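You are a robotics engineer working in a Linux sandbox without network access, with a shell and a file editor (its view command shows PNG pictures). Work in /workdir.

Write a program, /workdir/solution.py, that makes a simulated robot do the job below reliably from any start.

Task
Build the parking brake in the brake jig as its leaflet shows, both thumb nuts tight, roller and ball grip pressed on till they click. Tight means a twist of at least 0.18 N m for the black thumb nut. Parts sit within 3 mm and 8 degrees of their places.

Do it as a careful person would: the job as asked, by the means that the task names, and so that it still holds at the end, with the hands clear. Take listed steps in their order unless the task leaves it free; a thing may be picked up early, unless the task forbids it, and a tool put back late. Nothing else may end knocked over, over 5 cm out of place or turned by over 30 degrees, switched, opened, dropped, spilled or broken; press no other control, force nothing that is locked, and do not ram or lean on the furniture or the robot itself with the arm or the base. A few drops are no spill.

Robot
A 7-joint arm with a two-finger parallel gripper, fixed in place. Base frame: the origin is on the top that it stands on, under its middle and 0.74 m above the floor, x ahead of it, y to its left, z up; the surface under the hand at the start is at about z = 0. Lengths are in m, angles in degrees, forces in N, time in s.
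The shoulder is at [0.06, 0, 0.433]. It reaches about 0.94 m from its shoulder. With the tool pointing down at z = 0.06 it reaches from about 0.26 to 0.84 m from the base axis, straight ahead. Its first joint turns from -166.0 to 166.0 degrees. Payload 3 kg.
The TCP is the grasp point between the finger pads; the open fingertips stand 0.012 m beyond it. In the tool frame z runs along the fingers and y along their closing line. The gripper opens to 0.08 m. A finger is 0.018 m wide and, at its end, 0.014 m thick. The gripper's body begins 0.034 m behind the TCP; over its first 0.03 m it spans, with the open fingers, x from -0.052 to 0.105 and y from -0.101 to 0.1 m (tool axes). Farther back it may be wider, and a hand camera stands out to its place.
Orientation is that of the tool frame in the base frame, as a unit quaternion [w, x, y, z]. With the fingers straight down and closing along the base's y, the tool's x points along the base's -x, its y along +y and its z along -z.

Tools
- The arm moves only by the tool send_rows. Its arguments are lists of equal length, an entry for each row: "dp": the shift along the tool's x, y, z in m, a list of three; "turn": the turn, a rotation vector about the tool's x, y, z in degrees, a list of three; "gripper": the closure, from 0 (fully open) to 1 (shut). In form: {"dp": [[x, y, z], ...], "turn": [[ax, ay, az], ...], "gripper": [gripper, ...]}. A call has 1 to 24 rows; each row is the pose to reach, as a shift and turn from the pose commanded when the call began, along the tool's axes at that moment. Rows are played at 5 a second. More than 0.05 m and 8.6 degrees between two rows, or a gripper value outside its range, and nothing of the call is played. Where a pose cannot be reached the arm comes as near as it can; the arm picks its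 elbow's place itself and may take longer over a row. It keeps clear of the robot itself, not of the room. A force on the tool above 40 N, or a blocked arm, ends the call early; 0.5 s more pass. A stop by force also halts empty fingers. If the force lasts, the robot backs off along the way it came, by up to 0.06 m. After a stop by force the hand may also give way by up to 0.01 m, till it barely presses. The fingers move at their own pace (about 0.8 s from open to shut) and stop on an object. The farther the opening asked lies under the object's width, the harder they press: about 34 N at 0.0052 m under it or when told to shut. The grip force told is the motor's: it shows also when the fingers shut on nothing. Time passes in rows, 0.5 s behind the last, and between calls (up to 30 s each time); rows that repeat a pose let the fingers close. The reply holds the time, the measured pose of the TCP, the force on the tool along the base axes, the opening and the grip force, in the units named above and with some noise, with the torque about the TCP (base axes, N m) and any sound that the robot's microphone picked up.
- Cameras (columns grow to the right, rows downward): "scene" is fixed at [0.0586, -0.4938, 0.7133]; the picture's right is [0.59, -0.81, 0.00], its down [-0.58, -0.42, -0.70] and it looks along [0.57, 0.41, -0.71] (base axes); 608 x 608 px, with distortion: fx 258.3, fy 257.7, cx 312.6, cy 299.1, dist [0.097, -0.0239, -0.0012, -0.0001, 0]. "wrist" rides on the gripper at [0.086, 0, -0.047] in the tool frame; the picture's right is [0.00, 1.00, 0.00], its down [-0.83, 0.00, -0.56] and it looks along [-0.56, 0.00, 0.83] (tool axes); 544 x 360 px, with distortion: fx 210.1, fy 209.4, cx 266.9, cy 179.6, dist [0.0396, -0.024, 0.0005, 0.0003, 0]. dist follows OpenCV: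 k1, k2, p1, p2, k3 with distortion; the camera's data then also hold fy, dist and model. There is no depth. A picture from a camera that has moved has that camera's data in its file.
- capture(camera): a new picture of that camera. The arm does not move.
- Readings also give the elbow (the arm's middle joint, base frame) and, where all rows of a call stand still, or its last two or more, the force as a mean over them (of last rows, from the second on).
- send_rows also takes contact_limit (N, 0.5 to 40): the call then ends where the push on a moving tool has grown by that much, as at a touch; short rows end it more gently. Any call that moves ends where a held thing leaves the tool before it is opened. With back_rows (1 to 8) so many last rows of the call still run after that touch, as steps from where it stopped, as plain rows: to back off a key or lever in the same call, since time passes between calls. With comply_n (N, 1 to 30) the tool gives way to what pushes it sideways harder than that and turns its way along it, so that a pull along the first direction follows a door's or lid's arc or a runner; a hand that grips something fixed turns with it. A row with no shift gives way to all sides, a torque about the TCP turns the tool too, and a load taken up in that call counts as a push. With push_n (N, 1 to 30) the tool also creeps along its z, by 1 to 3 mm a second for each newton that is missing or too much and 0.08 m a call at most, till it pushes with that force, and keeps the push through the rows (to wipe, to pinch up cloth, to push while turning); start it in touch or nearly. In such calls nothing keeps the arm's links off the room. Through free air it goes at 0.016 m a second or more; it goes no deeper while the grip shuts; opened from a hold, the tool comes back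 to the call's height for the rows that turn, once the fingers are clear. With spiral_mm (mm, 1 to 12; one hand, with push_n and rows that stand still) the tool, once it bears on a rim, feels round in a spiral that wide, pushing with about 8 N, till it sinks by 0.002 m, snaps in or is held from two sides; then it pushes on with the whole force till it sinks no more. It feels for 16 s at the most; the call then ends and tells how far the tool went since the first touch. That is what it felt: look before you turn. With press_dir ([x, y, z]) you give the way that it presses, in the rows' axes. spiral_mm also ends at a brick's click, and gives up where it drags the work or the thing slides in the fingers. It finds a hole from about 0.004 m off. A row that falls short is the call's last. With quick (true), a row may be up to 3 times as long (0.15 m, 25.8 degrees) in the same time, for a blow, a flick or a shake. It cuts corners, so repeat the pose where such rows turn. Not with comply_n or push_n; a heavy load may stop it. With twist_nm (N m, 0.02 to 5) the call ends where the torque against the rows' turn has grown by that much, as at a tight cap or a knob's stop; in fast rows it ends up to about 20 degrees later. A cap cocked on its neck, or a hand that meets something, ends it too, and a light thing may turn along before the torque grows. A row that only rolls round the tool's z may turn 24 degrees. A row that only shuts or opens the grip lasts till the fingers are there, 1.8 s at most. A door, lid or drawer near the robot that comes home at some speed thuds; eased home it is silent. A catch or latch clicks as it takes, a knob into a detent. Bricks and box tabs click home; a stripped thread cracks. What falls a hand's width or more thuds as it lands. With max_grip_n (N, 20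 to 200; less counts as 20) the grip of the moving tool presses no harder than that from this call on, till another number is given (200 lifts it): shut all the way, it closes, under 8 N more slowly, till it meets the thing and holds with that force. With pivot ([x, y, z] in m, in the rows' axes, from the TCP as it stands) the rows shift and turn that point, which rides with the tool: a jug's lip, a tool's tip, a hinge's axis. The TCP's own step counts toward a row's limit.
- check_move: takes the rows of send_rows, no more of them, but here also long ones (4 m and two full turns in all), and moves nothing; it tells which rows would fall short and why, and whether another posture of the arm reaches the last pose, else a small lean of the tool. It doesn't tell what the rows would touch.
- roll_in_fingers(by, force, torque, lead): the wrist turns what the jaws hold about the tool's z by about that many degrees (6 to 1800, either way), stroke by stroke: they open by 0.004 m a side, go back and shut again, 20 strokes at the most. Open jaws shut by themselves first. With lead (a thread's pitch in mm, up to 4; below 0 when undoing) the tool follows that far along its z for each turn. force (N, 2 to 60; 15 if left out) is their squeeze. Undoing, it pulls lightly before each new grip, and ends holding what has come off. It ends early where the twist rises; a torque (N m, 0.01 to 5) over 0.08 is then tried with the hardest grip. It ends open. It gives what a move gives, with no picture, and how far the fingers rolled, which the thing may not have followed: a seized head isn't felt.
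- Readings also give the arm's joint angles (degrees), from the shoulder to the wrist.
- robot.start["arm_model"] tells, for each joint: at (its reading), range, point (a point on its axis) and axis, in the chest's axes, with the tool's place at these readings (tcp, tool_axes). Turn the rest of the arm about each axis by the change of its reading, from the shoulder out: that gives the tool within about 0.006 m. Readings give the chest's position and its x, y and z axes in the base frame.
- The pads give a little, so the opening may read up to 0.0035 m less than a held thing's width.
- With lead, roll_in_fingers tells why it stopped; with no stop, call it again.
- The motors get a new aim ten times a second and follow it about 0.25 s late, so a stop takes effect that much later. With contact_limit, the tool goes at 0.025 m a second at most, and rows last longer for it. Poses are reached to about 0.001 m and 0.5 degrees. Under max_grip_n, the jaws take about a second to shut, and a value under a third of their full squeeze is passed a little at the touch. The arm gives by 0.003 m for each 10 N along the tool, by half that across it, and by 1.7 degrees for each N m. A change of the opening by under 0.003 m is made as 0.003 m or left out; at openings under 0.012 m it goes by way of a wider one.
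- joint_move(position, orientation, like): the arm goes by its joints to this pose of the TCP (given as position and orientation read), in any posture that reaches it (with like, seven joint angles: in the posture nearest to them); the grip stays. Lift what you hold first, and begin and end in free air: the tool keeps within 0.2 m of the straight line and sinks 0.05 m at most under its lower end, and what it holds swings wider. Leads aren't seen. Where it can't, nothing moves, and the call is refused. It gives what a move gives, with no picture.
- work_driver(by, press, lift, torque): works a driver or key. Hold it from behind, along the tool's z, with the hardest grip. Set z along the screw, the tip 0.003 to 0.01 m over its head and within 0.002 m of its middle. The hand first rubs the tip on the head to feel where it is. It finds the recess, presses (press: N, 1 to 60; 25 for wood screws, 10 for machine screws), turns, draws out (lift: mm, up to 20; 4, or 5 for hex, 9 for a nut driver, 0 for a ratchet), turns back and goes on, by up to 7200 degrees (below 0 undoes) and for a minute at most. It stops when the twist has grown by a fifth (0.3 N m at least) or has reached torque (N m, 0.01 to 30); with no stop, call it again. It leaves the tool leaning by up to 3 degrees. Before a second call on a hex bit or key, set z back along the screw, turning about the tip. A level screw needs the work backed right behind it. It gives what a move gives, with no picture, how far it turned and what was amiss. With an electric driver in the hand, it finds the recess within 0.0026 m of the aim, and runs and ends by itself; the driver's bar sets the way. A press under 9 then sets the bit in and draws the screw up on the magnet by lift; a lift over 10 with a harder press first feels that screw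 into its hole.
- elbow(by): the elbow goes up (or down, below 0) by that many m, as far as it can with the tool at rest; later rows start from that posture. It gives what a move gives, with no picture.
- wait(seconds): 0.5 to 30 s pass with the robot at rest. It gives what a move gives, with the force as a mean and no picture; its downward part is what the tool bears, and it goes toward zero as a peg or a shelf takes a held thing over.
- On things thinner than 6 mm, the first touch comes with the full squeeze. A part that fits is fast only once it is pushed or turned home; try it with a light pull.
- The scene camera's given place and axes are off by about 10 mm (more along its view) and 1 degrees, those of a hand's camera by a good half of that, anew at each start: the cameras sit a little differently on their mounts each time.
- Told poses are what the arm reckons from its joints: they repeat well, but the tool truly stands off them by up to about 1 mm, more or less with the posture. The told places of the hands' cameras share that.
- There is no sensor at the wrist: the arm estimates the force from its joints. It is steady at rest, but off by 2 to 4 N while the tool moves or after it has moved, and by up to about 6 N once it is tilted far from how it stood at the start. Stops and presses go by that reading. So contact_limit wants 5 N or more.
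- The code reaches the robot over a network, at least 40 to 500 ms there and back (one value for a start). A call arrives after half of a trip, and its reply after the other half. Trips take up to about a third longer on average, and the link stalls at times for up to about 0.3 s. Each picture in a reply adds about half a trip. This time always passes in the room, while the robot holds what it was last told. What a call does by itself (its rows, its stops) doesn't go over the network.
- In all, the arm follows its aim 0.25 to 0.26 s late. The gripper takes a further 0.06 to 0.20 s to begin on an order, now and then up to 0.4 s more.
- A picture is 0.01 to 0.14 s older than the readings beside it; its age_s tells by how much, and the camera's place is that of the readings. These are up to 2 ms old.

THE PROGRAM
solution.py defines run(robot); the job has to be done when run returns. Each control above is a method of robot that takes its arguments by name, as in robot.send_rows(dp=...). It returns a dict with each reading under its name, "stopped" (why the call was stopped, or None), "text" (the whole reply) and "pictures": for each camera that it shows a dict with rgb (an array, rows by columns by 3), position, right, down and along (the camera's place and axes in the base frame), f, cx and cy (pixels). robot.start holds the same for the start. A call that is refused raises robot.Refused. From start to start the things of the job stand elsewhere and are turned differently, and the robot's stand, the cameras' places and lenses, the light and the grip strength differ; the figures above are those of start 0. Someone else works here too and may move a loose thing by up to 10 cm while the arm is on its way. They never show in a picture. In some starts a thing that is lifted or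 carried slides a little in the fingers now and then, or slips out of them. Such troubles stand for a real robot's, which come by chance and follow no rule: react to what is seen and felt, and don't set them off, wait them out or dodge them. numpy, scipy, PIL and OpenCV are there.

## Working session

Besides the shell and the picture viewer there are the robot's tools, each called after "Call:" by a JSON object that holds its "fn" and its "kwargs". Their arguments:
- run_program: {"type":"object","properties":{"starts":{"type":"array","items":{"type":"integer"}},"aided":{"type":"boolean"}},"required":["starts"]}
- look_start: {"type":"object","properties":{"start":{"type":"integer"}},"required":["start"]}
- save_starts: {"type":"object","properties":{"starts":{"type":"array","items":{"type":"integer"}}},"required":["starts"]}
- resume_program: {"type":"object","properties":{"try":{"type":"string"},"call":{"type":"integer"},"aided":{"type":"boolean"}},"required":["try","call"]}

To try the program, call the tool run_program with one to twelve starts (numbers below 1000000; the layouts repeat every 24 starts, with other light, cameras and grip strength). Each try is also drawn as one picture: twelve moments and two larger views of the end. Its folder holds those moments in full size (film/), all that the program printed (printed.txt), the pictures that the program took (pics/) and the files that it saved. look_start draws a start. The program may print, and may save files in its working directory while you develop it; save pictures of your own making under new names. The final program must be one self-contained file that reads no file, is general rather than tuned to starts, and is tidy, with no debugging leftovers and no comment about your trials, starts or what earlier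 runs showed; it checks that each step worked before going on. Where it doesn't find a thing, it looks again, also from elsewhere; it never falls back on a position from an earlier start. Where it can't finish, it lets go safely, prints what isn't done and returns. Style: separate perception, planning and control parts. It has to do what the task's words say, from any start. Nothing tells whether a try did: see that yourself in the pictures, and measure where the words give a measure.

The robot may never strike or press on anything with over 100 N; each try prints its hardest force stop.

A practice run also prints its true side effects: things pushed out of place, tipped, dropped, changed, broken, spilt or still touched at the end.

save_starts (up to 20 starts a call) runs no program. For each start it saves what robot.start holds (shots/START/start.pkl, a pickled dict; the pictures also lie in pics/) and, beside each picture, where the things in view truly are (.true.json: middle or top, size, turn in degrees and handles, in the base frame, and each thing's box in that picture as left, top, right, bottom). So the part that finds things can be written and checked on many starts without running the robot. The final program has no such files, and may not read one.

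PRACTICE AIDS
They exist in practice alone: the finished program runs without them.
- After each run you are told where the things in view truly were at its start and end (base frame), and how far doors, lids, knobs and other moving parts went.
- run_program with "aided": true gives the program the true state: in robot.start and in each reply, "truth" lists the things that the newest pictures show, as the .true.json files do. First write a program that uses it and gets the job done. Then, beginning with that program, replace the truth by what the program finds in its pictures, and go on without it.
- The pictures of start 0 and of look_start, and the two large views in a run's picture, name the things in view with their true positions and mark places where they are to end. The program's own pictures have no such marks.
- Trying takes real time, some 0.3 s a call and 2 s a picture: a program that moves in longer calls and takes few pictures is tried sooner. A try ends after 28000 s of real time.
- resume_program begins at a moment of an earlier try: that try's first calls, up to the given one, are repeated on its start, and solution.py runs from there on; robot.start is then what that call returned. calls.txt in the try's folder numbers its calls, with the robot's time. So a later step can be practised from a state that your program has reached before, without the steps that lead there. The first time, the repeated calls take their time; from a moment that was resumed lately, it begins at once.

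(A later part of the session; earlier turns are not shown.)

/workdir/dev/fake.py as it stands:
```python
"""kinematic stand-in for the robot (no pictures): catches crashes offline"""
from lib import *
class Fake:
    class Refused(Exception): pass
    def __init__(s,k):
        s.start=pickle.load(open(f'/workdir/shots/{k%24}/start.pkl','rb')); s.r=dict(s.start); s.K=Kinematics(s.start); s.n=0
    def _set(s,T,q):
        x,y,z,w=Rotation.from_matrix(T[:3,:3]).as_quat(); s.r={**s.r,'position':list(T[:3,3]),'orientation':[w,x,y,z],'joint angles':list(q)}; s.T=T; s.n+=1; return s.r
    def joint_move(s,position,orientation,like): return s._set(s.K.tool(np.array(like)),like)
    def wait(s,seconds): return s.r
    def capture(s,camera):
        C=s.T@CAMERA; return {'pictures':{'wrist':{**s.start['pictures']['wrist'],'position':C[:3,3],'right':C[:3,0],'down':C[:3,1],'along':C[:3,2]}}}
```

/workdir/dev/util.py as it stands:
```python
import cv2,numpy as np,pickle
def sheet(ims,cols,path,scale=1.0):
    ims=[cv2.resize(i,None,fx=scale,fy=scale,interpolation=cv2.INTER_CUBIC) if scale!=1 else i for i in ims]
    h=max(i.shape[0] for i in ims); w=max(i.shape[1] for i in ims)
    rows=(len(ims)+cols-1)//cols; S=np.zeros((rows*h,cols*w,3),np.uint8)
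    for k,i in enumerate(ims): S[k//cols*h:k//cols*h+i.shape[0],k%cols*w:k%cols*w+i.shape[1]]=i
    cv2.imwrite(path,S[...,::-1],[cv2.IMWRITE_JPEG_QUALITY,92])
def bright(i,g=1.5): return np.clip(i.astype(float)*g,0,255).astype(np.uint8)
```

```bash
cd /workdir; awk '/screw_on/{f=1} f' runs/028_start246/trace.txt | cut -c1-200 | grep -v "view off" | head -75; echo ======; awk '/screw_on/{f=1} f' runs/028_start247/trace.txt | cut -c1-200 | grep -v "view off" | grep -v send_rows | head -130
```

```text
  #597 t1104 cpu123 screw_on 
    #670 send_rows {'twist_nm': 0.25} p[413.3 289.8  68.7] F[-2.3 -0.6  1. ] M[-0.17 -0.2   0.07] gap24.7 turn: [190.0, -240.0] / stopped in row 13: the torque grew by the amount asked; the commanded 
    #674 send_rows {'twist_nm': 0.25} p[413.2 290.   68.6] F[-0.4 -1.6  0.4] M[0.03 0.03 0.05] gap25.1 turn: [180.0, -240.0] / stopped in row 13: the torque grew by the amount asked; the commanded pos
    #678 send_rows {'twist_nm': 0.25} p[413.5 290.3  68.7] F[-0.3 -1.7  0.5] M[0.09 0.   0.  ] gap24.7 turn: [240.0, -180.0] / stopped in row 5: the torque grew by the amount asked; the commanded pose
    #682 send_rows {'twist_nm': 0.25} p[413.2 290.4  68.4] F[-1.1 -0.1  0.1] M[-0.09 -0.09  0.01] gap25.1 turn: [180.0, -240.0] / stopped in row 14: the torque grew by the amount asked; the commanded 
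    #690 send_rows {'twist_nm': 0.25} p[414.  290.   68.6] F[-1.5 -1.3  0.6] M[-0.02 -0.1   0.17] gap25.1 turn: [270.0, -150.0] / stopped in row 2: the torque grew by the amount asked; the commanded p
    #694 send_rows {'twist_nm': 0.25} p[413.3 290.3  68.7] F[-1.7 -1.6  1.6] M[-0.04  0.09  0.09] gap25.5 turn: [270.0, -160.0] / stopped in row 3: the torque grew by the amount asked; the commanded p
    #702 send_rows {'twist_nm': 0.25} p[413.5 290.4  68.7] F[ 0.  -0.5  0.6] M[-0.22 -0.05  0.12] gap24.7 turn: [270.0, -150.0] / stopped in row 2: the torque grew by the amount asked; the commanded p
    #706 send_rows {'twist_nm': 0.25} p[413.9 289.7  68.5] F[ 0.5 -0.8  1.6] M[-0.24  0.    0.15] gap25.5 turn: [270.0, -160.0] / stopped in row 2: the torque grew by the amount asked; the commanded p
    #710 send_rows {'twist_nm': 0.25} p[413.2 290.8  68.7] F[-0.3 -2.3  0.6] M[-0.03  0.    0.09] gap25.5 turn: [260.0, -160.0] / stopped in row 3: the torque grew by the amount asked; the commanded p
    #715 roll_in_fingers {'by': 150, 'torque': 0.3, 'force': 60} p[413.7 289.8  68.8] F[0.3 1.2 0.8] M[-0.13  0.1  -0.02] gap38.8 mean force: [0.3, 1.1, 0.77] / fingers rolled: 60.0 / strokes: 2 / sto
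    built thumb nut [0. 0. 0.] rv[0. 0. 0.] err[ 1.07 -0.08  0.63] tilt 0/0
#722 t1391 cpu124 build_in thumb nut
    saw thumb nut score 0.77/0.28 [352.  59.   8.] err[ 1.39 -0.8  -0.35] tilt 0/0
  #732 t1410 cpu125 take thumb nut thumb nut
    grip lean 10 ways 1 1 w 25.6 cost 6.2 q[ 22.  74.   5.  56.   2.  43. -40.]
    sight [-0.    0.43 -0.02] err[ 1.39 -0.37 -0.37] tilt 0/0
    #742 in hand share 0.36 moved [ 0.   -0.32 -0.9 ] rv[-0. -0.  0.] gap 24.7
  #742 t1428 cpu126 put_on thumb nut
  #742 t1428 cpu126 put_aside 
    #743 joint_move {} p[743.3 267.5  71.4] F[ 0.5 -1.1 -0.4] M[0.04 0.01 0.04] gap0.0 stopped: the held thing left the tool; the commanded pose is now the measured one
Trying again: a part slipped out of the fingers.
#743 t1430 cpu126 recover 
  #745 t1434 cpu126 find_again thumb nut
    saw thumb nut score 0.53/0.36 [305.  24.   9.] err[ 1.55 -0.82  1.05] tilt 178/180
#768 t1475 cpu130 build_in thumb nut
    saw thumb nut score 0.55/0.41 [305.  24.   9.] err[ 1.44 -0.8   0.73] tilt 178/180
  #777 t1490 cpu131 take thumb nut thumb nut
    grip lean 2 ways 1 1 w 25.6 cost 26.1 q[23. 64.  2. 72. -0. 44. 24.]
    sight [0.14 0.11 0.02] err[ 1.58 -0.7   0.75] tilt 178/180
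    #788 in hand share 0.47 moved [-0.03 -0.21 -0.33] rv[ 0. -0.  0.] gap 25.5
  #788 t1509 cpu131 put_on thumb nut
  #788 t1509 cpu131 put_aside 
    #791 in hand share 0.44 moved [-0.03  0.07  0.12] rv[ 0. -0.  0.] gap 25.5
    #793 send_rows {'contact_limit': 7} p[481.1  34.5  14.2] F[-0.2  0.3  1.5] M[0.05 0.01 0.04] gap25.1 turn: [170.0, -270.0] / stopped in row 10: touch's line, as far along as the tool got
#795 t1524 cpu132 build_in thumb nut
    saw thumb nut score 0.64/0.61 [  61. -250.    8.] 
  #804 t1535 cpu132 take thumb nut thumb nut
    grip lean 11 ways 1 1 w 25.6 cost 26.0 q[-10.  35.  16. 143.  -4.  -3. -49.]
    sight [-0.02  0.19 -0.01] 
    #815 in hand share 0.56 moved [-0.01 -0.15 -0.93] rv[0. 0. 0.] gap 25.1
  #815 t1558 cpu133 put_on thumb nut
  #815 t1558 cpu133 put_aside 
    #819 in hand share 0.54 moved [-0.01  0.05  0.01] rv[-0. -0.  0.] gap 25.1
    #821 send_rows {'contact_limit': 7} p[479.2  31.1  19. ] F[-0.3  0.5  0.6] M[-0.29 -0.18  0.09] gap24.7 turn: [210.0, -360.0] / stopped in row 10: touch's line, as far along as the tool got
#823 t1575 cpu134 build_in thumb nut
    saw thumb nut score 0.68/0.65 [  67. -238.    8.] err[ 0.53 -0.62  0.61] tilt 178/180
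  #835 t1596 cpu136 take thumb nut thumb nut
    grip lean 9 ways 1 1 w 25.6 cost 25.9 q[ 14.  35. -10. 141.   2.  -2.  44.]
    sight [0.01 0.15 0.02] err[ 0.54 -0.47  0.63] tilt 178/180
    #846 in hand share 0.47 moved [-0.   -0.32 -0.29] rv[ 0. -0. -0.] gap 25.1
  #846 t1618 cpu136 put_on thumb nut
  #846 t1618 cpu136 put_aside 
    #849 in hand share 0.59 moved [ 0.01  0.12 -0.04] rv[ 0. -0. -0.] gap 25.1
    #851 send_rows {'contact_limit': 7} p[482.7  37.5  20.4] F[0.  2.1 1. ] M[0.03 0.2  0.19] gap25.1 turn: [190.0, -210.0] / stopped in row 10: touch's line, as far along as the tool got
#853 t1633 cpu137 build_in thumb nut
    saw thumb nut score 0.65/0.59 [  56. -263.    8.] err[ 0.42 -0.42  0.52] tilt 178/180
  #863 t1646 cpu138 take thumb nut thumb nut
    grip lean 12 ways 1 1 w 25.6 cost 26.0 q[-17.  33.  22. 147.  -1.   2. -90.]
    sight [-0.08  0.11 -0.08] err[ 0.34 -0.31  0.44] tilt 178/180
    #874 in hand share 0.55 moved [-0.02 -0.21 -0.55] rv[-0.  0.  0.] gap 25.1
  #874 t1669 cpu139 put_on thumb nut
  #874 t1669 cpu139 put_aside 
    #878 in hand share 0.53 moved [-0.02  0.05  0.03] rv[-0.  0.  0.] gap 25.1
    #880 send_rows {'contact_limit': 7} p[479.6  20.7  20. ] F[0.2 0.4 1. ] M[-0.27 -0.06 -0.01] gap25.1 turn: [120.0, -340.0] / stopped in row 10: touch's line, as far along as the tool got
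#882 t1687 cpu140 build_in thumb nut
    saw thumb nut score 0.64/0.60 [  70. -241.    9.] err[ 0.77 -0.43  0.8 ] tilt 179/180
  #893 t1703 cpu142 take thumb nut thumb nut
    grip lean 10 ways 1 1 w 25.6 cost 25.9 q[  -4.   28.   11.  149.    3.   12. -155.]
    sight [ 0.17  0.26 -0.04] err[ 0.94 -0.17  0.76] tilt 179/180
    #904 in hand share 0.52 moved [-0.02 -0.16 -0.3 ] rv[-0. -0.  0.] gap 25.5
  #904 t1724 cpu142 put_on thumb nut
  #904 t1724 cpu142 put_aside 
    #907 in hand share 0.54 moved [-0.01 -0.07  0.02] rv[-0. -0.  0.] gap 25.5
    #909 send_rows {'contact_limit': 7} p[482.5  37.8  20.5] F[0.7 1.4 1.7] M[0.26 0.17 0.25] gap25.5 turn: [190.0, -210.0] / stopped in row 10: touch's line, as far along as the tool got
======
  #849 t1522 cpu142 screw_on 
    #939 roll_in_fingers {'by': 150, 'torque': 0.3, 'force': 60} p[292.  288.   68.6] F[-0.8  0.1  0.1] M[ 0.   -0.11  0.14] gap39.1 mean force: [-0.81, -0.06, 0.22] / fingers rolled: 12.0 / strokes: 
    built thumb nut [0. 0. 0.] rv[0. 0. 0.] err[-1.36 -0.18  0.63] tilt 0/0
#946 t1736 cpu143 build_in thumb nut
    saw thumb nut score 0.58/0.38 [309.  44.  13.] err[-0.2  -0.45  0.06] tilt 94/90
  #957 t1753 cpu145 take thumb nut thumb nut
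    grip lean 21 ways 1 1 w 25.6 cost 27.7 q[ 18.  25. -21. 159. 123.  30. -41.]
    sight [ 0.22  0.12 -0.05] err[ 0.02 -0.32  0.01] tilt 94/90
    #968 in hand share 0.52 moved [-0.1   0.06  0.06] rv[ 0. -0. -0.] gap 25.0
  #968 t1773 cpu146 put_on thumb nut
  #968 t1773 cpu146 put_aside 
    #969 joint_move {} p[423.5 133.8 157.6] F[ 0.7 -0.9  0.3] M[ 0.19 -0.04  0.07] gap0.0 stopped: the held thing left the tool; the commanded pose is now the measured one
Trying again: a part slipped out of the fingers.
#969 t1778 cpu147 recover 
  #970 t1779 cpu147 find_again thumb nut
    saw thumb nut score 0.67/0.61 [ 41. 164.   9.] err[ 0.07 -0.14  0.6 ] tilt 179/180
#991 t1813 cpu151 build_in thumb nut
    saw thumb nut score 0.66/0.39 [ 41. 164.   9.] err[ 0.03 -0.13  0.8 ] tilt 179/180
  #1000 t1828 cpu151 take thumb nut thumb nut
    grip lean 10 ways 1 1 w 25.6 cost 25.9 q[ 34.  37.  -1. 135.   1.  -2.  -2.]
    sight [ 0.2   0.25 -0.07] err[0.22 0.12 0.73] tilt 179/180
    #1011 in hand share 0.57 moved [-0.01 -0.05 -0.08] rv[-0.  0.  0.] gap 25.2
  #1011 t1849 cpu152 put_on thumb nut
  #1011 t1849 cpu152 put_aside 
    #1015 in hand share 0.60 moved [-0.01 -0.   -0.06] rv[-0.  0.  0.] gap 25.0
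#1019 t1865 cpu153 build_in thumb nut
    saw thumb nut score 0.71/0.70 [-362. -253.    8.] err[-1.   -0.82  0.54] tilt 179/180
  #1030 t1884 cpu155 take thumb nut thumb nut
    grip lean 11 ways 1 1 w 25.6 cost 25.9 q[94. 54. -3. 94. -5. 21. 26.]
    sight [-0.02  0.18 -0.1 ] err[-1.03 -0.64  0.45] tilt 179/180
    #1041 in hand share 0.60 moved [-0.01  0.04 -0.13] rv[-0.  0. -0.] gap 25.0
  #1041 t1905 cpu155 put_on thumb nut
  #1041 t1905 cpu155 put_aside 
    #1045 in hand share 0.54 moved [-0.   -0.01 -0.04] rv[-0.  0. -0.] gap 25.0
#1049 t1921 cpu156 build_in thumb nut
    saw thumb nut score 0.71/0.69 [-362. -246.    8.] err[-0.83 -0.74  0.38] tilt 179/180
  #1060 t1939 cpu157 take thumb nut thumb nut
    grip lean 11 ways 1 1 w 25.6 cost 26.0 q[96. 52. -8. 98. -8. 25. 70.]
    sight [ 0.12  0.23 -0.06] err[-0.71 -0.5   0.31] tilt 179/180
    #1071 in hand share 0.65 moved [-0.02  0.11 -0.34] rv[0. 0. 0.] gap 25.0
  #1071 t1960 cpu158 put_on thumb nut
  #1071 t1960 cpu158 put_aside 
    #1075 in hand share 0.63 moved [-0.02 -0.02  0.06] rv[0. 0. 0.] gap 25.0
#1079 t1975 cpu159 build_in thumb nut
    saw thumb nut score 0.72/0.69 [-338. -263.    9.] err[-0.46 -0.28  0.76] tilt 179/180
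  #1089 t1988 cpu160 take thumb nut thumb nut
    grip lean 9 ways 1 1 w 25.6 cost 26.0 q[ 87.  48.  11. 106.   1.  25. -85.]
    sight [-0.1   0.2  -0.05] err[-0.57 -0.08  0.71] tilt 179/180
    #1100 in hand share 0.45 moved [ 0.01  0.01 -0.02] rv[ 0. -0. -0.] gap 24.6
  #1100 t2011 cpu161 put_on thumb nut
  #1100 t2011 cpu161 put_aside 
    #1103 in hand share 0.58 moved [ 0.01  0.   -0.04] rv[-0. -0.  0.] gap 24.6
#1110 t2031 cpu161 build_in thumb nut
    saw thumb nut score 0.71/0.70 [-339. -241.    8.] err[-0.41 -0.4   0.64] tilt 179/180
  #1121 t2049 cpu163 take thumb nut thumb nut
    grip lean 11 ways 1 1 w 25.6 cost 26.0 q[ 96.  51.  -8. 102.  -5.  20.  47.]
    sight [ 0.06  0.13 -0.11] err[-0.36 -0.27  0.53] tilt 179/180
    #1132 in hand share 0.63 moved [-0.01  0.   -0.29] rv[-0.  0.  0.] gap 25.2
  #1132 t2070 cpu163 put_on thumb nut
  #1132 t2070 cpu163 put_aside 
    #1136 in hand share 0.59 moved [-0.02 -0.    0.1 ] rv[-0.  0.  0.] gap 25.2
#1140 t2085 cpu164 build_in thumb nut
    saw thumb nut score 0.71/0.70 [-342. -260.    9.] err[-0.81 -1.09  0.79] tilt 179/180
  #1150 t2098 cpu165 take thumb nut thumb nut
    grip lean 9 ways 1 1 w 25.6 cost 26.0 q[ 87.  48.  11. 105.   1.  25. -82.]
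    sight [-0.    0.29 -0.02] err[-0.82 -0.81  0.77] tilt 179/180
    #1161 in hand share 0.47 moved [ 0.01  0.09 -0.  ] rv[-0. -0.  0.] gap 24.8
  #1161 t2120 cpu166 put_on thumb nut
  #1161 t2120 cpu166 put_aside 
    #1164 in hand share 0.59 moved [ 0.01 -0.05 -0.08] rv[-0. -0.  0.] gap 24.8
#1171 t2142 cpu167 build_in thumb nut
    saw thumb nut score 0.71/0.70 [-337. -238.    8.] err[-0.94 -0.67  0.7 ] tilt 179/180
  #1182 t2160 cpu168 take thumb nut thumb nut
    grip lean 11 ways 1 1 w 25.6 cost 25.9 q[ 92.  51.  -1. 101.  -4.  17.  14.]
    sight [ 0.22  0.17 -0.09] err[-0.72 -0.49  0.62] tilt 179/180
    #1193 in hand share 0.61 moved [-0.01  0.04 -0.25] rv[-0.  0.  0.] gap 24.6
  #1193 t2182 cpu169 put_on thumb nut
  #1193 t2182 cpu169 put_aside 
    #1196 in hand share 0.58 moved [-0.   -0.   -0.03] rv[ 0.  0. -0.] gap 24.6
#1203 t2202 cpu169 build_in thumb nut
    saw thumb nut score 0.71/0.70 [-339. -237.    9.] err[-0.81 -0.97  0.79] tilt 179/180
  #1214 t2221 cpu171 take thumb nut thumb nut
    grip lean 11 ways 1 1 w 25.6 cost 25.9 q[ 91.  52.  -0. 100.  -4.  18.   7.]
    sight [ 0.1   0.2  -0.11] err[-0.71 -0.77  0.67] tilt 179/180
    #1225 in hand share 0.56 moved [-0.01 -0.04 -0.25] rv[-0. -0.  0.] gap 24.6
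  #1225 t2243 cpu172 put_on thumb nut
  #1225 t2243 cpu172 put_aside 
    #1228 in hand share 0.61 moved [-0.01 -0.01  0.07] rv[-0.  0.  0.] gap 24.6
#1235 t2264 cpu172 build_in thumb nut
    saw thumb nut score 0.70/0.69 [-338. -235.    8.] err[-0.65 -0.07  0.56] tilt 179/180
  #1246 t2283 cpu174 take thumb nut thumb nut
    grip lean 9 ways 1 1 w 25.6 cost 25.9 q[90. 51. -0. 99. -3. 20. 15.]
    sight [ 0.07  0.26 -0.05] err[-0.58  0.19  0.51] tilt 179/180
    #1257 in hand share 0.65 moved [0.01 0.11 0.15] rv[ 0. -0. -0.] gap 25.0
  #1257 t2304 cpu175 put_on thumb nut
  #1257 t2304 cpu175 put_aside 
    #1260 in hand share 0.61 moved [ 0.01 -0.03  0.  ] rv[ 0. -0. -0.] gap 25.0
#1267 t2325 cpu175 build_in thumb nut
    saw thumb nut score 0.70/0.69 [-338. -242.    8.] err[-0.88 -0.67  0.72] tilt 178/180
  #1278 t2344 cpu177 take thumb nut thumb nut
    grip lean 8 ways 1 1 w 25.6 cost 25.9 q[ 92.  51.  -3. 100.  -3.  21.  31.]
    sight [ 0.17  0.2  -0.06] err[-0.72 -0.47  0.65] tilt 178/180
    #1289 in hand share 0.63 moved [ 0.01  0.15 -0.04] rv[ 0. -0. -0.] gap 24.6
  #1289 t2365 cpu177 put_on thumb nut
  #1289 t2365 cpu177 put_aside 
    #1292 in hand share 0.61 moved [ 0.   -0.02 -0.01] rv[ 0. -0. -0.] gap 24.6
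#1299 t2386 cpu178 build_in thumb nut
    saw thumb nut score 0.71/0.69 [-345. -232.    8.] err[-0.86 -1.05  0.24] tilt 179/180
  #1310 t2405 cpu180 take thumb nut thumb nut
    grip lean 9 ways 1 1 w 25.6 cost 26.1 q[  84.   44.   10.  111.   -1.   31. -134.]
    sight [ 0.04 -0.09  0.14] err[-0.82 -1.15  0.38] tilt 179/180
    #1321 in hand share 0.50 moved [ 0.01  0.05 -0.46] rv[-0. -0.  0.] gap 25.2
  #1321 t2430 cpu180 put_on thumb nut
  #1321 t2430 cpu180 put_aside 
    #1324 in hand share 0.59 moved [ 0.   -0.03  0.02] rv[-0. -0.  0.] gap 25.2
#1332 t2452 cpu181 build_in thumb nut
    saw thumb nut score 0.70/0.68 [-341. -239.    8.] err[-0.81 -0.02  0.65] tilt 179/180
  #1343 t2470 cpu183 take thumb nut thumb nut
    grip lean 11 ways 1 1 w 25.6 cost 25.9 q[ 92.  52.  -1. 100.  -2.  17.  10.]
    sight [ 0.31  0.01 -0.05] err[-0.5  -0.01  0.6 ] tilt 179/180
    #1354 in hand share 0.54 moved [-0.02 -0.01 -0.42] rv[ 0. -0. -0.] gap 24.6
  #1354 t2492 cpu183 put_on thumb nut
  #1354 t2492 cpu183 put_aside 
    #1357 in hand share 0.59 moved [-0.01 -0.01  0.01] rv[-0.  0.  0.] gap 24.6
#1364 t2513 cpu184 build_in thumb nut
    saw thumb nut score 0.68/0.67 [-340. -238.    9.] err[-0.53 -0.82  0.72] tilt 177/180
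  #1375 t2531 cpu186 take thumb nut thumb nut
    grip lean 7 ways 1 1 w 25.6 cost 25.8 q[ 92.  48.  -5. 104.  -6.  26.  74.]
    sight [-0.27  0.05 -0.01] err[-0.8  -0.78  0.71] tilt 177/180
    #1386 in hand share 0.50 moved [0.01 0.04 0.15] rv[-0. -0.  0.] gap 25.0
```

```bash
cd /workdir; cat src/d3_grips.py
```

```text
# ======================================================================================================================
# Planning: grips, and where to take and put a part
# ======================================================================================================================

# Where a part can be held: the place (mm), the closing line, the width there (mm) and what speaks against it.
SITES = {
    'mount': [((40, 32, 22), EY, 35.7, 0), ((46, 42, 25), EX, 31.8, 1.5), ((46, 40, 16.75), EZ, 33.5, 2),
              ((16, 0, 3.8), EY, 28, 2)],
    'bush': [((0, 0, 9), EY, 11.8, 0), ((0, 0, 12.5), EY, 11.8, 0.3), ((0, 0, 1.5), EY, 20, 2)],
    'lever': [((x, 0, 4.9), EY, 18, cost) for x, cost in ((-21, 0), (-32, 0.3), (-45, 0.8), (-60, 1.5), (20, 1))]
    + [((-35, 0, 4.9), EZ, 9.8, 1), ((-95, 0, 18), EX, 7.1, 3)],
    'shoe arm': [((x, 0, 4.9), EY, 18, cost) for x, cost in ((21, 0), (31, 0.3), (43, 0.8), (55, 1.5))]
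    + [((24, 0, 4.9), EZ, 9.8, 1)] + [((72, 0, 33), turn(EZ, yaw) @ EX, 9.8, 2) for yaw in range(0, 180, 30)],
    'link': [((x, 0, 3.4), EY, 16, cost) for x, cost in ((23.3, 0), (15, 0.1), (8, 0.3), (2, 1))]
    + [((23.3, 0, 3.4), EX, 62.6, 2), ((23.3, 0, 3.4), EZ, 6.8, 1)],
    'collar': [((0, 0, 5.35), EY, 17.8, 0)],
    'cover': [((x, -8, 2.85), EY, 42, cost) for x, cost in ((28, 0), (25, 0.1), (22.5, 0.3))]
    + [((28, -4, 2.85), EZ, 5.7, 1)],
    'thumb nut': [((0, 0, 13.5), EY, 25.6, 0)],
    'roller': [((0, 0, z), EY, 22, cost) for z, cost in ((23, 0.2), (31, 0), (38, 0.1))] + [((0, 0, 22.75), EZ, 45.5, 1)],
    'ball grip': [((0, 0, 21.1), turn(EX, slant) @ EY, 31.4, abs(slant) / 20) for slant in (0, -17, 17, -34, 34)]
    + [((0, 0, 18.4), EZ, 36.8, 2)]}


def lean_of(tools):
    """How far tools lean from pointing straight down."""
    return np.degrees(np.arccos(np.clip(-tools[..., 2, 2], -1, 1)))


def likeness_of(tools, tool):
    """From 0 to 1: how nearly the tool poses are that one."""
    return ramp(np.linalg.norm((tools - tool) * (1, 1, 1, 40), axis=(1, 2)), 1, 0)


class Grips:
    """The proper ways to hold a sort of part: tool poses in the part's frame, the widths held and costs."""
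    DEPTHS = np.array([0, 3, 5, 7, 8, 9, 10, 11, 12]) * MM

    def __init__(self, kind):
        rows = [row for site in SITES[kind.name] for row in self._at_site(kind, *site)]
        self.frames, self.widths, self.costs = map(np.array, zip(*rows))

    def _at_site(self, kind, place, closing, width, cost):
        place, width = np.array(place) * MM, width * MM
        x, z = np.meshgrid(*[np.arange(-25, 25.1, 0.7) * MM] * 2)
        plane, rows = np.c_[x.ravel(), 0 * x.ravel(), z.ravel()], []
        upright = align(EY, closing) @ DOWN

        def within(y):
            return plane[kind.body.distance(place + (plane + y * EY) @ upright.T) < 0]

        faces = [within(side * (width / 2 - 0.4 * MM)) for side in (1, -1)]
        bulges = np.vstack([within(side * (width / 2 + 0.7 * MM)) for side in (1, -1)])
        for tilt, depth in itertools.product(range(0, 360, 10), self.DEPTHS):
            def on_pad(points, margin, back):
                local = points @ turn(EY, tilt) + depth * EZ
                return np.sum((np.abs(local[:, 0]) < 8.5 * MM + margin) & (local[:, 2] < 11.5 * MM + margin)
                              & (local[:, 2] > -back))

            if not on_pad(bulges, 1.3 * MM, 1):
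                rows.append((upright @ turn(EY, tilt), depth, min(on_pad(face, 0, 5.5 * MM) for face in faces)))
        most = max(area for *_, area in rows)
        for (axes, depth, area), half_turn in itertools.product(rows, [0] if kind.round else [0, 180]):
            if area > 0.3 * most:
                yield (pose(place - depth * axes[:, 2], axes @ turn(EZ, half_turn)), width,
                       cost + 2.5 * (1 - area / most) ** 2 + 20 * abs(depth - 3 * MM))


def pinched(part, tools):
    """How the pads would meet a part from any tool poses: those poses centred on it, the widths held, and costs that
    are infinite unless both pads bear on faces that nearly oppose each other."""
    points, normals = apply(part.pose, part.kind.faces[0]), part.kind.faces[1] @ part.pose[:3, :3].T
    x, y, z = np.moveaxis((points - tools[:, None, :3, 3]).astype(np.float32) @ tools[:, :3, :3].astype(np.float32), 2, 0)
    facing, inset, sides = tools[:, :3, 1] @ normals.T, np.minimum(9 * MM - np.abs(x), 12 * MM - z), []
    for side in (1, -1):
        first = np.where(inset > -1 * MM, side * y, -0.1).max(1)
        bearing = (inset > 1.5 * MM) & (z > -6 * MM) & (side * facing > 0.88) & (side * y > first[:, None] - 2 * MM)
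        count = np.maximum(bearing.sum(1), 1e-3)
        sides.append([first, count] + [np.sum(bearing * value, 1) / count for value in (x + 1j * z, side * facing)])
    firsts, counts, places, squareness = map(np.array, zip(*sides))
    widths, slant = firsts.sum(0), np.abs(places[0] - places[1]) / (firsts.sum(0) + 8 * MM)
    lever = np.linalg.norm(np.cross(part.centre - tools[:, :3, 3], tools[:, :3, 1]), axis=1)
    costs = 4 / np.sqrt(counts.min(0)) + 12 * (2 - squareness.sum(0)) + 30 * slant ** 2 + 70 * lever
    return (shifted(tools, (firsts[0] - firsts[1])[:, None] / 2 * tools[:, :3, 1]), widths,
            np.where((counts.min(0) > 1) & (slant < 0.33) & (widths < 0.074), costs, np.inf))


class Reach:
    """A tool pose at a part or a place, the opening of the fingers there, the poses on the way from there into the
    open, and the arm's posture in the open."""

    def __init__(self, tool, gap, way, joints):
        self.tool, self.gap, self.way, self.joints = tool, gap, way, joints


class Taking:
    """A plan to take a part: the reach with open fingers, the way out with the part, the width held, and whether the
    grip is a mere pinch that serves to put the part down somewhere better."""

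    def __init__(self, reach, way_out, width, pinch):
        self.reach, self.way_out, self.width, self.pinch = reach, way_out, width, pinch


class Planner:
    """Chooses how to take a part and how to put it on its seat or aside."""
    RISE, LET_GO, SNUG, OPEN, CAMERA_FROM_BASE = 0.055, 5 * MM, 0.7 * MM, 9 * MM, 0.121
    LEAN_LIMITS = ((62, 42, 16), (50, 35, 12), (40, 28, 8), (25, 20, 4), (0, 0, 0))

    def __init__(self, pilot):
        self.pilot, self.grips = pilot, {name: Grips(KINDS[name]) for name in SITES}
        self.failures, self.random = [], np.random.default_rng(1)

    def rate(self, room, tools, gaps):
        """Costs and postures for the open hand to be at the tool poses; the cost is infinite where it can't."""
        gaps, costs, joints = np.broadcast_to(gaps, len(tools)), np.full(len(tools), np.inf), np.zeros((len(tools), 7))
        free = np.flatnonzero(room.for_hand(tools, gaps) > self.SNUG)
        above = room.for_hand(shifted(tools[free], 4 * MM * EZ), gaps[free])
        joints[free], costs[free] = self.pilot.postures(room, tools[free], self.RISE)
        costs[free] = 0.7 * costs[free] + 3 * ramp(above, 4.5 * MM, 0) ** 2 + (lean_of(tools[free]) / 45) ** 2
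        from_base = np.linalg.norm((tools @ CAMERA)[:, :2, 3] - self.pilot.kinematics.shoulder[:2], axis=1)
        costs += 8 * ~self.pilot.kinematics.is_easy(joints, 180) + np.maximum(self.CAMERA_FROM_BASE - from_base, 0) / MM
        for failure in self.failures:
            costs += 2 * likeness_of(tools, failure)
        return costs, joints

    def ways_out(self, tool):
        low, high = shifted(tool, 0.012 * EZ), shifted(tool, self.RISE * EZ)
        steps = [0.04 * turn(EZ, angle) @ unit(tool[:3, 3] * (1, 1, 0)) for angle in (0, 45, -45, 90, -90, 135, -135, 180)]
        return ([[high], [low, shifted(low, -self.RISE * tool[:3, 2])]] + [[high, shifted(high, step)] for step in steps]
                + [[low, shifted(low, step), shifted(high, step)] for step in steps]
                + [[low, shifted(high, 1.8 * step + 0.03 * EZ)] for step in steps]
                + [[shifted(tool, share * step + 1 * MM * EZ), shifted(high, share * step)]
                   for share in (0.25, 0.7) for step in steps])

    def reach(self, room, tool, gap, joints, ways, load=None, berth=OPEN):
        """The first of the ways that ends with this berth and is free for the hand, the arm and a load (its kind
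        and its pose in the tool)."""
        for way, roomy in zip(ways, room.for_hand(np.array([way[-1] for way in ways]), gap) > berth):
            if not roomy:
                continue
            tools = np.array([tool] + [shifted(a, share * (b - a)[:3, 3]) for a, b in zip([tool] + way, way)
                                       for share in np.linspace(0, 1, 2 + int(apart(a, b)[0] / 0.005))[1:]])
            if room.for_hand(tools[1:], gap).min() < self.SNUG:
                continue
            free = room.for_load(load[0], tools @ load[1]) if load else np.ones(1)
            if free.min() < min(free[0], 0) - 1.2 * MM or free[-1] < 2 * MM:
                continue
            top = self.pilot.follow(room, joints, list(tools[4::4]) + way[-1:])
            if top is not None and room.for_arm(self.pilot.kinematics, top) > berth:
                return Reach(tool, gap, way, top)
        return None

    def overlook(self, room, reach):
        """Lets the way in begin where the camera looks nearly straight down on the grip, if there is room."""
        top = reach.way[-1]
        aside = (reach.tool[:3, 3] - apply(top, CAMERA[:3, 3])) * (1, 1, 0)
        aside *= np.clip(1 - 0.03 / np.linalg.norm(aside), 0, 0.7)
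        tools = np.array([shifted(top, share * (aside + 0.01 * EZ)) for share in np.linspace(0.2, 1, 5)])
        joints = self.pilot.follow(room, reach.joints, tools) if room.for_hand(tools, reach.gap).min() > 0.015 else None
        if joints is not None and self.pilot.kinematics.is_easy(joints) and room.for_arm(self.pilot.kinematics, joints) > 0.015:
            reach.joints = joints
        return reach

    def seatings(self, room, kind, seat, grips, widths):
        """For each grip: the cost of the best way to set the part on its seat, with the tool's pose, the posture and
        the height above the seat at which the hand has to let go."""
        tools = kind.likenesses(seat.pose, 30 if len(grips) > 1 else 5)[:, None] @ grips
        best = [(np.inf, None, None, 0)] * len(grips)
        for short in (0,) if seat.fixing else (0, 2 * MM, 4 * MM):
            wanted = (lean_of(tools) <= seat.lean) & [cost > 600 * short + 0.5 for cost, *_ in best]
            index, chosen = np.nonzero(wanted)[1], shifted(tools[wanted], short * EZ)
            costs, joints = self.rate(room, chosen, widths[index] + self.LET_GO)
            costs += 600 * short + (lean_of(chosen) / 15) ** 2 + (seat.fixing == 'screw') * ((joints[:, 6] + 45) / 90) ** 2
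            for k, *option in zip(index, costs, chosen, joints):
                best[k] = min(best[k], (*option, short), key=lambda entry: entry[0])
        return best

    def set_downs(self, body, grips, width):
        """Tool poses over the origin that set the part down as nearly upright as the hand allows, with their costs.
        Where the hand reaches lower than the part, that has to drop the rest of the way."""
        ups, costs, best = grips[:, 2, :3], np.full(len(grips), np.inf), np.tile(np.eye(4), (len(grips), 1, 1))
        pitch, roll = np.degrees(np.arctan2(ups[:, 0], -ups[:, 2])), np.degrees(np.arcsin(np.clip(ups[:, 1], -1, 1)))
        tips = FINGER.corners + (width + self.LET_GO) / 2 * EY
        tips, corners = np.vstack([tips, tips * (1, -1, 1)]), body.corners[::3]
        for ahead, back, side in self.LEAN_LIMITS:
            p, r = np.radians(np.clip(pitch, -back, ahead)), np.radians(np.clip(roll, -side, side))
            up = np.c_[np.sin(p) * np.cos(r), np.sin(r), -np.cos(p) * np.cos(r)]
            own_up = np.einsum('nij,nj->ni', grips[:, :3, :3], up)
            bottom = (own_up @ corners.T).min(1)
            lowest = np.minimum((up @ tips.T).min(1), (up @ PALM.corners.T).min(1) - Room.PALM_MARGIN)
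            tilt, lean = (np.degrees(np.arccos(np.clip(value, -1, 1))) for value in (np.sum(up * ups, 1), -up[:, 2]))
            height = np.sum(own_up * grips[:, :3, 3], 1) - bottom
            drop = np.maximum(1.3 * MM - lowest - height, 0)
            cost = (ramp(tilt, 2, 16) * (7 + 150 * (own_up @ body.centre - bottom)) + 7 * ramp(tilt, 100, 125)
                    + tilt / 40 + (lean / 40) ** 2 + 2 * drop / MM)
            better, across = cost < costs, unit(np.cross(up, EX))
            best[better, :3, :3] = np.stack([np.cross(across, up), across, up], 1)[better]
            costs[better], best[better, 2, 3] = cost[better], (height + drop)[better]
        return costs, best

    def proper_grips(self, world, room, part, seat, spare):
        """Tool poses that hold a part properly, the widths held, the postures, and the costs till it is on its seat."""
        grips = self.grips[part.name]
        tools = part.kind.likenesses(part.pose)[:, None] @ grips.frames
        wanted = (lean_of(tools) < 62) & (np.abs(tools[..., 2, 1]) < 0.45) & (tools[..., 2, 3] > 0.008)
        index, tools = np.nonzero(wanted)[1], tools[wanted]
        costs, postures = self.rate(room, tools, np.minimum(grips.widths[index] + spare, 0.08))
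        index, tools, postures, costs = (array[costs < np.inf] for array in (index, tools, postures, costs))
        if len(index):
            used, same = np.unique(index, return_inverse=True)
            onward = 6 + self.set_downs(part.body, grips.frames[used], grips.widths[used].max())[0]
            if seat:
                direct = self.seatings(Room(world.shapes([part])), part.kind, seat, grips.frames[used], grips.widths[used])
                onward = np.minimum(onward, [cost for cost, *_ in direct])
            costs += grips.costs[index] + onward[same]
        return tools, grips.widths[index], postures, costs

    def pinches(self, room, part, spare):
        """The same for mere pinches, which are bred from random ones."""
        def rate(centres, rotations):
            tools, widths, costs = pinched(part, poses(centres, rotations))
            sound = (costs < np.inf) & (lean_of(tools) < 65)
            tools, gaps, rates = tools[sound], widths[sound] + spare, np.full(len(centres), -np.inf)
            lack = np.maximum(self.SNUG - room.for_hand(tools, gaps), 0)
            here = 25 + 2 * lack / MM
            here[lack == 0] = np.minimum(self.rate(room, tools[lack == 0], gaps[lack == 0])[0], 25)
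            rates[sound] = -costs[sound] - here
            return rates

        random, tries = self.random, 15000
        leans, spins = random.normal(size=(tries, 3)) * (0.45, 0.45, 0), np.outer(random.uniform(0, 2 * np.pi, tries), EZ)
        rotations = (Rotation.from_rotvec(leans) * Rotation.from_rotvec(spins)).as_matrix() @ DOWN
        on_pad = random.uniform((-7, 0, 3), (7, 0, 10.5), (tries, 3)) * MM
        centres = apply(part.pose, random.choice(part.kind.faces[0], tries)) - np.einsum('nij,nj->ni', rotations, on_pad)
        found = climb(rate, centres, rotations, (3 * MM,) * 3 + (0.15,) * 3, 8, 1500, kept=30)
        tools, widths, costs = pinched(part, np.array([tool for _, tool in found]))
        here, postures = self.rate(room, tools, widths + spare)
        return tools, widths, postures, costs + here + self.set_downs(part.body, inverse(part.pose) @ tools, widths.max())[0] / 3

    def taking(self, world, part, seat, joints):
        """The best way to take a part, for its seat if it can go straight there; or None."""
        room, others = Room(world.shapes()), Room(world.shapes([part]))
        for spare, pinch in ((9 * MM, False), (5 * MM, False), (6 * MM, True), (3 * MM, True)):
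            tools, widths, postures, costs = (self.pinches(room, part, spare) if pinch else
                                              self.proper_grips(world, room, part, seat, spare))
            costs = costs + 0.2 * self.pilot.travel(postures, joints)
            for _ in range(15):
                if not np.any(costs < np.inf):
                    break
                k = costs.argmin()
                ways, gap = self.ways_out(tools[k]), min(widths[k] + spare, 0.08)
                reach = self.reach(room, tools[k], gap, postures[k], ways)
                out = reach and self.reach(others, tools[k], widths[k], postures[k], ways,
                                           (part.kind, inverse(tools[k]) @ part.pose))
                if out and self.pilot.route(room, joints, self.overlook(room, reach).joints, gap):
                    reach.cost = costs[k]
                    return Taking(reach, out.way, widths[k], pinch)
                costs += 6 * likeness_of(tools, tools[k])
                costs[k] = np.inf
        return None

    def seating(self, room, part, seat, held_at, width):
        """The way to put the held part on its seat, and the height above it at which to let go."""
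        cost, tool, joints, short = self.seatings(room, part.kind, seat, inverse(held_at)[None], np.array([width]))[0]
        if cost == np.inf:
            return None, 0
        ways = [[shifted(tool, (seat.entry + rise - short) * EZ)] for rise in (0.02, 0.03, 0.045, 0.012)]
        reaches = (self.reach(room, tool, width + self.LET_GO, joints, ways, berth=berth) for berth in (self.OPEN, 0))
        return next(filter(None, reaches), None), short

    def parking(self, room, part, held_at, width, spots, joints):
        """The way to put the held part down on one of the spots of bare bench. One that won't stand upright there
        points to where the hand can lean over its top, to stand it up next time."""
        options = [self.set_downs(part.body, flip @ inverse(held_at)[None], width) for flip in part.kind.flips]
        tool = min(options, key=lambda option: option[0][0])[1][0]
        frame, spins = tool @ held_at, np.array([flat_pose(0, 0, 0, yaw) for yaw in range(0, 360, 30)])
        tool = shifted(tool, -apply(frame, part.body.centre) * (1, 1, 0))
        lying = 12 < angle_between(frame[:3, 2], EZ) < 168
        leaning = pose(0.02 * EZ, turn(EZ, np.degrees(np.arctan2(frame[1, 2], frame[0, 2]))) @ turn(EY, 50) @ DOWN)
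        spare = room.tree.query(spots)[0] - part.body.radius
        bearing = np.abs(np.linalg.norm(spots[:, :2], axis=1) - 0.5)
        worth = 5 * ramp(spare, 0.13, 0.01) + (bearing / 0.12) ** 2 + 2 * np.linalg.norm(spots - part.centre, axis=1)
        chosen = np.argsort(worth + 100 * (spare < 0.01))[:75:3]
        places = (np.array([pose(spot) for spot in spots[chosen]])[:, None] @ spins).reshape(-1, 4, 4)
        tools = places @ tool
        costs, postures = self.rate(room, tools, width + self.LET_GO)
        costs += 0.5 * self.pilot.travel(postures, joints) + np.repeat(worth[chosen], len(spins))
        if lying:
            costs += 1.5 * np.minimum(self.rate(room, places @ leaning, 0.04)[0], 8)
        for k in np.argsort(costs)[:np.sum(costs < np.inf)][:60]:
            reach = self.reach(room, tools[k], width + self.LET_GO, postures[k], self.ways_out(tools[k]))
            if reach and self.pilot.route(room, joints, reach.joints, width, (part.body, held_at)):
                return reach
        return None
```

```bash
cd /workdir/dev; wc -l drop.py fake.py p*.py lib.py; cat drop.py | head -60; cat lib.py; ls -t p*.py | head -3; cat p9.py | head -60
```

```text
   40 drop.py
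   12 fake.py
   41 p1.py
    8 p10.py
   17 p2.py
   21 p3.py
   15 p4.py
    6 p5.py
   15 p6.py
   12 p7.py
   23 p8.py
   21 p9.py
   16 plan_draw.py
   99 lib.py
  346 total
"""drop.py : resting poses (jig frame) of each step's part dropped over the jig -> drops.pkl"""
from lib import *
def stage(k):
    w=World(); w.jig.pose=np.eye(4)
    for seat in w.seats[:k]:
        p=next(p for p in w.parts if p.name==seat.name and p not in w.assembly()); p.pose,seat.part=seat.pose,p
    return w
def simulate(k,N=40):
    w=stage(k); kind=KINDS[w.seats[k].name]; body=kind.body; rng=np.random.default_rng(k)
    G=Grid(np.array([-.15,-.13,-.004]),np.array([.15,.13,.09]),1.2*MM); D=G.points[...,2].astype(np.float32).copy()
    for th in w.assembly():
        for so in th.body.solids:
            c=(apply(th.pose,so.corners)-G.low)/G.cell; sl=tuple(slice(max(0,int(a)-4),int(b)+6) for a,b in zip(c.min(0),c.max(0)))
            D[sl]=np.minimum(D[sl],so.distance(apply(inverse(th.pose),G.points[sl])))
    Nn=unit(np.stack(np.gradient(D),-1)).astype(np.float32)
    gp=kind.grid.points.reshape(-1,3); ins=gp[body.distance(gp)<0]; com=ins.mean(0); r=ins-com; I=np.eye(3)*np.mean(np.sum(r*r,1))-r.T@r/len(r); Ii=np.linalg.inv(I)
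    P=np.vstack([body.surface,body.corners]); P=P[body.distance(P)>-1e-4]; keep=[0]; d=np.linalg.norm(P-P[0],axis=1)
    while d.max()>2.2*MM and len(keep)<500: keep.append(d.argmax()); d=np.minimum(d,np.linalg.norm(P-P[keep[-1]],axis=1))
    P=P[keep]-com
    x=np.c_[rng.uniform(-.09,.09,N),rng.uniform(-.08,.08,N),rng.uniform(.08,.11,N)]; x[:N//2,:2]=w.seats[k].pose[:2,3]+rng.normal(size=(N//2,2))*.025
    R=(Rotation.from_rotvec(np.outer(rng.uniform(0,6.3,N),EZ))*Rotation.from_rotvec(rng.normal(size=(N,3))*.1)).as_matrix()
    v=rng.normal(size=(N,3))*(.06,.06,0); om=rng.normal(size=(N,3))*1.; dt=2e-4; K=1200.**2
    for it in range(6000):
        a=P@R.transpose(0,2,1); p=x[:,None]+a; c=G.cells(p); n=Nn[c]; dist=D[c]+np.sum(n*(p-G.points[c]),-1)
        out=(np.abs(p[...,0])>.145)|(np.abs(p[...,1])>.125); dist=np.where(out,p[...,2],dist); n=np.where(out[...,None],EZ,n)
        i,j=np.nonzero(dist<0); F=np.zeros((N,3)); M=np.zeros((N,3))
        if len(i):
            cnt=np.bincount(i,minlength=N)[i]; aa,nn=a[i,j],n[i,j]; vp=v[i]+np.cross(om[i],aa); vn=np.sum(vp*nn,1)
            fn=np.maximum(-K*dist[i,j]-700*vn,0)/cnt; vt=vp-vn[:,None]*nn; s=np.linalg.norm(vt,axis=1)
            f=fn[:,None]*nn-vt*(np.minimum(.5*fn,900*s/cnt)/np.maximum(s,1e-9))[:,None]
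            np.add.at(F,i,f); np.add.at(M,i,np.cross(aa,f))
        v+=dt*(F-9.81*EZ); om+=dt*np.einsum('nij,jk,nlk,nl->ni',R,Ii,R,M)-dt*(6 if it<3500 else 40)*om; x+=dt*v
        R=Rotation.from_rotvec(om*dt).as_matrix()@R
    return [pose(x[i]-R[i]@com,R[i]) for i in range(N)]
if __name__=='__main__':
    out={}
    for k in range(13):
        t=time.time(); out[k]=simulate(k); kind=KINDS[stage(k).seats[k].name]
        print(k,kind.name,'on plate',sum(apply(T,kind.body.corners)[:,2].min()>.01 for T in out[k]),'tilts',sorted(int(angle_between(T[:3,2],EZ)) for T in out[k])[::3],f'{time.time()-t:.0f}s',flush=True)
    pickle.dump(out,open('drops.pkl','wb'))
import sys,glob,pickle,time,os
sys.path[:0]=['/workdir/dev']
from util import *
_src=''.join(open(f).read() for f in sorted(glob.glob('/workdir/src/*.py')))
open('/workdir/dev/_all.py','w').write(_src)
from _all import *
np.set_printoptions(suppress=True,linewidth=170,precision=2)
def survey(s): return pickle.load(open(glob.glob(f'/workdir/runs/0[01][09]_start{s}/log.pkl')[0],'rb'))
def show(T): return f"{np.round(T[:3,3]*1000,2)} rv {np.round(turn_vector(T[:3,:3]),2)}"
COL=dict(bench=(70,100,140),wood=(200,170,110),green=(0,130,0),blue=(0,0,255),red=(255,0,0),orange=(255,130,0),black=(0,0,0),grey=(255,255,255))
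def classmap(v):
    L=np.stack([v.likeness(m) for m in COL]+[np.full(v.rgb.shape[:2],.3)],2)
    return (L/L.sum(2,keepdims=True))**2@np.array(list(COL.values())+[(255,0,255)])/((L/L.sum(2,keepdims=True))**2).sum(2,keepdims=True)
def draw(v,items,scale=4,margin=8,gain=1.5,crop=None,size=None,others=()):
    U=[]
    for body,T in items:
        idx=body.outline(apply(inverse(T),v.eye),T[2,:3],3000)[0]; P=apply(T,body.edge_points[idx]); U.append(v.project(P)[0][v.sees(P,others)])
    U=np.vstack(U)
    if crop: x0,y0,x1,y1=crop
    elif not len(U): x0,y0,x1,y1=0,0,*v.rgb.shape[1::-1]
    else: x0,y0=np.maximum(U.min(0)-margin,0).astype(int); x1,y1=np.minimum(U.max(0)+margin,v.rgb.shape[1::-1]).astype(int)
    if size: scale=size/max(x1-x0,y1-y0)
    im=cv2.resize(bright(v.rgb[y0:y1,x0:x1],gain),None,fx=scale,fy=scale,interpolation=cv2.INTER_CUBIC); w=2 if scale>2.5 else 1
    for u in U:
        x,y=np.round((u-[x0,y0]+.5)*scale-.5-(w-1)/2).astype(int); im[max(y,0):max(y+w,0),max(x,0):max(x+w,0)]=(255,255,0)
    return im
def ray(v,u):
    K=np.array([[v.focal[0],0,v.centre[0]],[0,v.focal[1],v.centre[1]],[0,0,1]])
    x=cv2.undistortPoints(np.array([[u]],float),K,v.distortion)[0,0]
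    return v.eye,v.pose[:3,:3]@unit([x[0],x[1],1])
def tri(obs):
    A=np.zeros((3,3));b=np.zeros(3)
    for v,u in obs:
        o,d=ray(v,u); M=np.eye(3)-np.outer(d,d); A+=M; b+=M@o
    return np.linalg.solve(A,b)
def onplane(v,u,J,axis,val):
    o,d=ray(v,u); o=apply(inverse(J),o); d=d@J[:3,:3]; return (o+d*(val/1000-o[axis])/d[axis])*1000
def fit_dims(make,dims,groups,free,reaches=(2,1.5,1,1,1),dsig=1.5):
    """groups: [T,views,slack(,others)] one pose each"""
    d0=dict(dims); dims=dict(dims); nf=len(free); n=nf+6*len(groups); acc=np.zeros(n)
    L=np.diag(1/np.r_[[dsig]*nf,np.concatenate([g[2] for g in groups])]**2)
    for reach in reaches:
        so=make(dims); body=Body(so,surface_step=.05); D=[]
        for k in free:
            s2=make({**dims,k:dims[k]+0.02}); disp=np.zeros_like(body.edge_points)
            for j,(a,b) in enumerate(zip(so,s2)):
                sel=body.edge_solid==j
                if not sel.any() or (a.corners.shape==b.corners.shape and np.allclose(a.corners,b.corners,atol=1e-9)): continue
                N=body.edge_normals[sel]; P=body.edge_points[sel]; off=np.zeros((len(P),2))
                for f in (0,1):
                    pl=b.planes[(N[:,f]@b.planes[:,:3].T).argmax(1)]; off[:,f]=-((P*pl[:,:3]).sum(1)+pl[:,3])
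                    pl=a.planes[(N[:,f]@a.planes[:,:3].T).argmax(1)]; off[:,f]+=((P*pl[:,:3]).sum(1)+pl[:,3])
                disp[sel]=np.einsum('nij,nj->ni',np.linalg.pinv(N),off)/0.02
            D.append(disp)
        D=np.stack(D,1); from scipy.spatial import cKDTree; tree=cKDTree(body.edge_points); H=L.copy(); b=-L@acc
        for j,g in enumerate(groups):
            T=g[0]
            for v in g[1]:
                o=Outline(v,body,T,g[3] if len(g)>3 else (),2000)
                if not len(o.points): continue
                P,A,d,w,_=o.match(T,reach); J=np.zeros((len(P),n)); J[:,:nf]=np.einsum('nfi,ni->nf',D[tree.query(o.points)[1]],A@T[:3,:3])
                J[:,nf+6*j:nf+6*j+6]=motion_rates(P,A,T[:3,3]); H+=J.T@(J*w[:,None]); b+=J.T@(w*d)
        st=np.linalg.solve(H,b); acc+=st
        for k,x in zip(free,st): dims[k]+=x
        for j,g in enumerate(groups): g[0]=nudged(g[0],st[nf+6*j:nf+6*j+6],g[0][:3,3])
    print({k:round(float(dims[k]),2) for k in free})
    return dims,Body(make(dims),surface_step=.05)
TN={'mount':'studded brake mount','bush':'flanged bronze bush','lever':'long blue brake lever','shoe arm':'silver shoe arm','link':'orange toggle link','collar':'white nylon collar','cover':'grey brake cover','thumb nut':'black thumb nut','roller':'fluted shoe roller','ball grip':'red ball grip','first board':'first brake kitting board','second board':'second brake kitting board','leaflet':'brake leaflet'}
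def truth_of(L):
    d={}
    for l in L:
        for t in l['truth'] or []: d[t['name'],tuple(np.round(t['centre'],2))]=t
    return list(d.values())
def err(kind,T,truth):
    c=apply(T,kind.body.centre); ts=[t for t in truth if t['name']==TN[kind.name]]
    if not ts: return 999,0,0
    t=min(ts,key=lambda t:np.linalg.norm(c-t['centre'])); tilt=angle_between(T[:3,2],EZ)
    return np.linalg.norm(c-t['centre'])*1000,tilt,t['tilt']
def survey2(s):
    J,X,b,n,L=pickle.load(open(sorted(glob.glob(f'/workdir/runs/*_start{s}/log.pkl'))[-1],'rb'))
    vs=[View(l['pic'],b,X) for l in L]
    for v in vs: v.hand=fingers(v.told@inverse(CAMERA),.08)
    return J,vs,n,L

def fit_pose(body,frame,views,others=(),**o): return Fit([(body,frame)],views,others,**o).pose
def agreement(body,frame,views,others=()):
    f=Fit([(body,frame)],views,others,reaches=()); return f.share,f.shown
import json
def load_try(d):
    d=glob.glob(f'/workdir/runs/{d}*')[0]; G=pickle.load(open(d+'/log.pkl','rb')); G['dir']=d; return G
def view_of(G,m):
    if isinstance(m,int): m=next(x for x in G['views'] if x['n']==m)
    f=sorted(glob.glob(G['dir']+'/pics/*_wrist.png'),key=lambda f:int(f.split('/')[-1].split('_')[0]))[[x['n'] for x in G['views']].index(m['n'])-len(G['views'])][:-4]; p=json.load(open(f+'.json')); p['rgb']=cv2.imread(f+'.png')[...,::-1].copy()
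    v=View(p,m['state']['bench'],m['state']['mounting'] if m['n']>30 else G['views'][-1]['state']['mounting'],m['state'].get('camera',CAMERA)); v.hand=fingers(v.tool,m['gap']); v.meta=m; return v
def world_from(st):
    w=World()
    for t,p in zip([w.jig,w.leaflet]+w.boards+w.parts,st['poses']): t.pose=p[0] if isinstance(p,tuple) else p
    for seat,k in zip(w.seats,st.get('seats',())): seat.part=None if k is None else w.parts[k]
    return w
p1.py
p10.py
p8.py
from p8 import *
def render(w,extra=(),size=350,el=35,az=0,half=.125,mid=(0,0,.02)):
    im=np.full((size,size,3),235,np.uint8); R=turn(EX,-el)@turn(EZ,az); back=inverse(w.jig.pose); tris=[]
    C=dict(COL,grey=(190,190,190),black=(60,60,60))
    for body,T,col in [(t.body,t.pose,None if t in w.assembly() else (255,120,255)) for t in [w.jig]+w.parts if t.pose is not None]+[(b,T,(0,220,220)) for b,T in extra]:
        for so in body.solids:
            P=(apply(back@T,so.triangles)-mid)@R.T
            for t in P:
                n=unit(np.cross(t[1]-t[0],t[2]-t[0])); tris.append((t,np.array(col or C.get(so.material,(90,90,90)))*(.45+.55*abs(n@unit((.3,.4,1))))))
    Z=np.full((size,size),-9.)
    for t,c in tris:
        u=np.c_[(t[:,0]/half+1)*size/2,(1-t[:,1]/half)*size/2]; A=np.c_[u,np.ones(3)]
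        if abs(np.linalg.det(A))<1e-3: continue
        co=np.linalg.solve(A,t[:,2]); m=np.zeros((size,size),np.uint8); cv2.fillConvexPoly(m,np.round(u).astype(np.int32),1); y,x=np.nonzero(m); z=np.clip(co[0]*x+co[1]*y+co[2],t[:,2].min(),t[:,2].max()); ok=z>Z[y,x]; Z[y[ok],x[ok]]=z[ok]; im[y[ok],x[ok]]=c
    return im
if __name__=='__main__':
    ims=[]
    for a in sys.argv[1:]:
        k,i=map(int,a.split(':')); s,w,seat,p=case(k,i); im=render(w,el=25); cv2.putText(im,a,(4,16),0,.6,(0,0,0),2); ims.append(im)
    while len(ims)%4: ims.append(ims[0]*0)
    cv2.imwrite('v/a.png',np.vstack([np.hstack(ims[i:i+4]) for i in range(0,len(ims),4)])[...,::-1])
```

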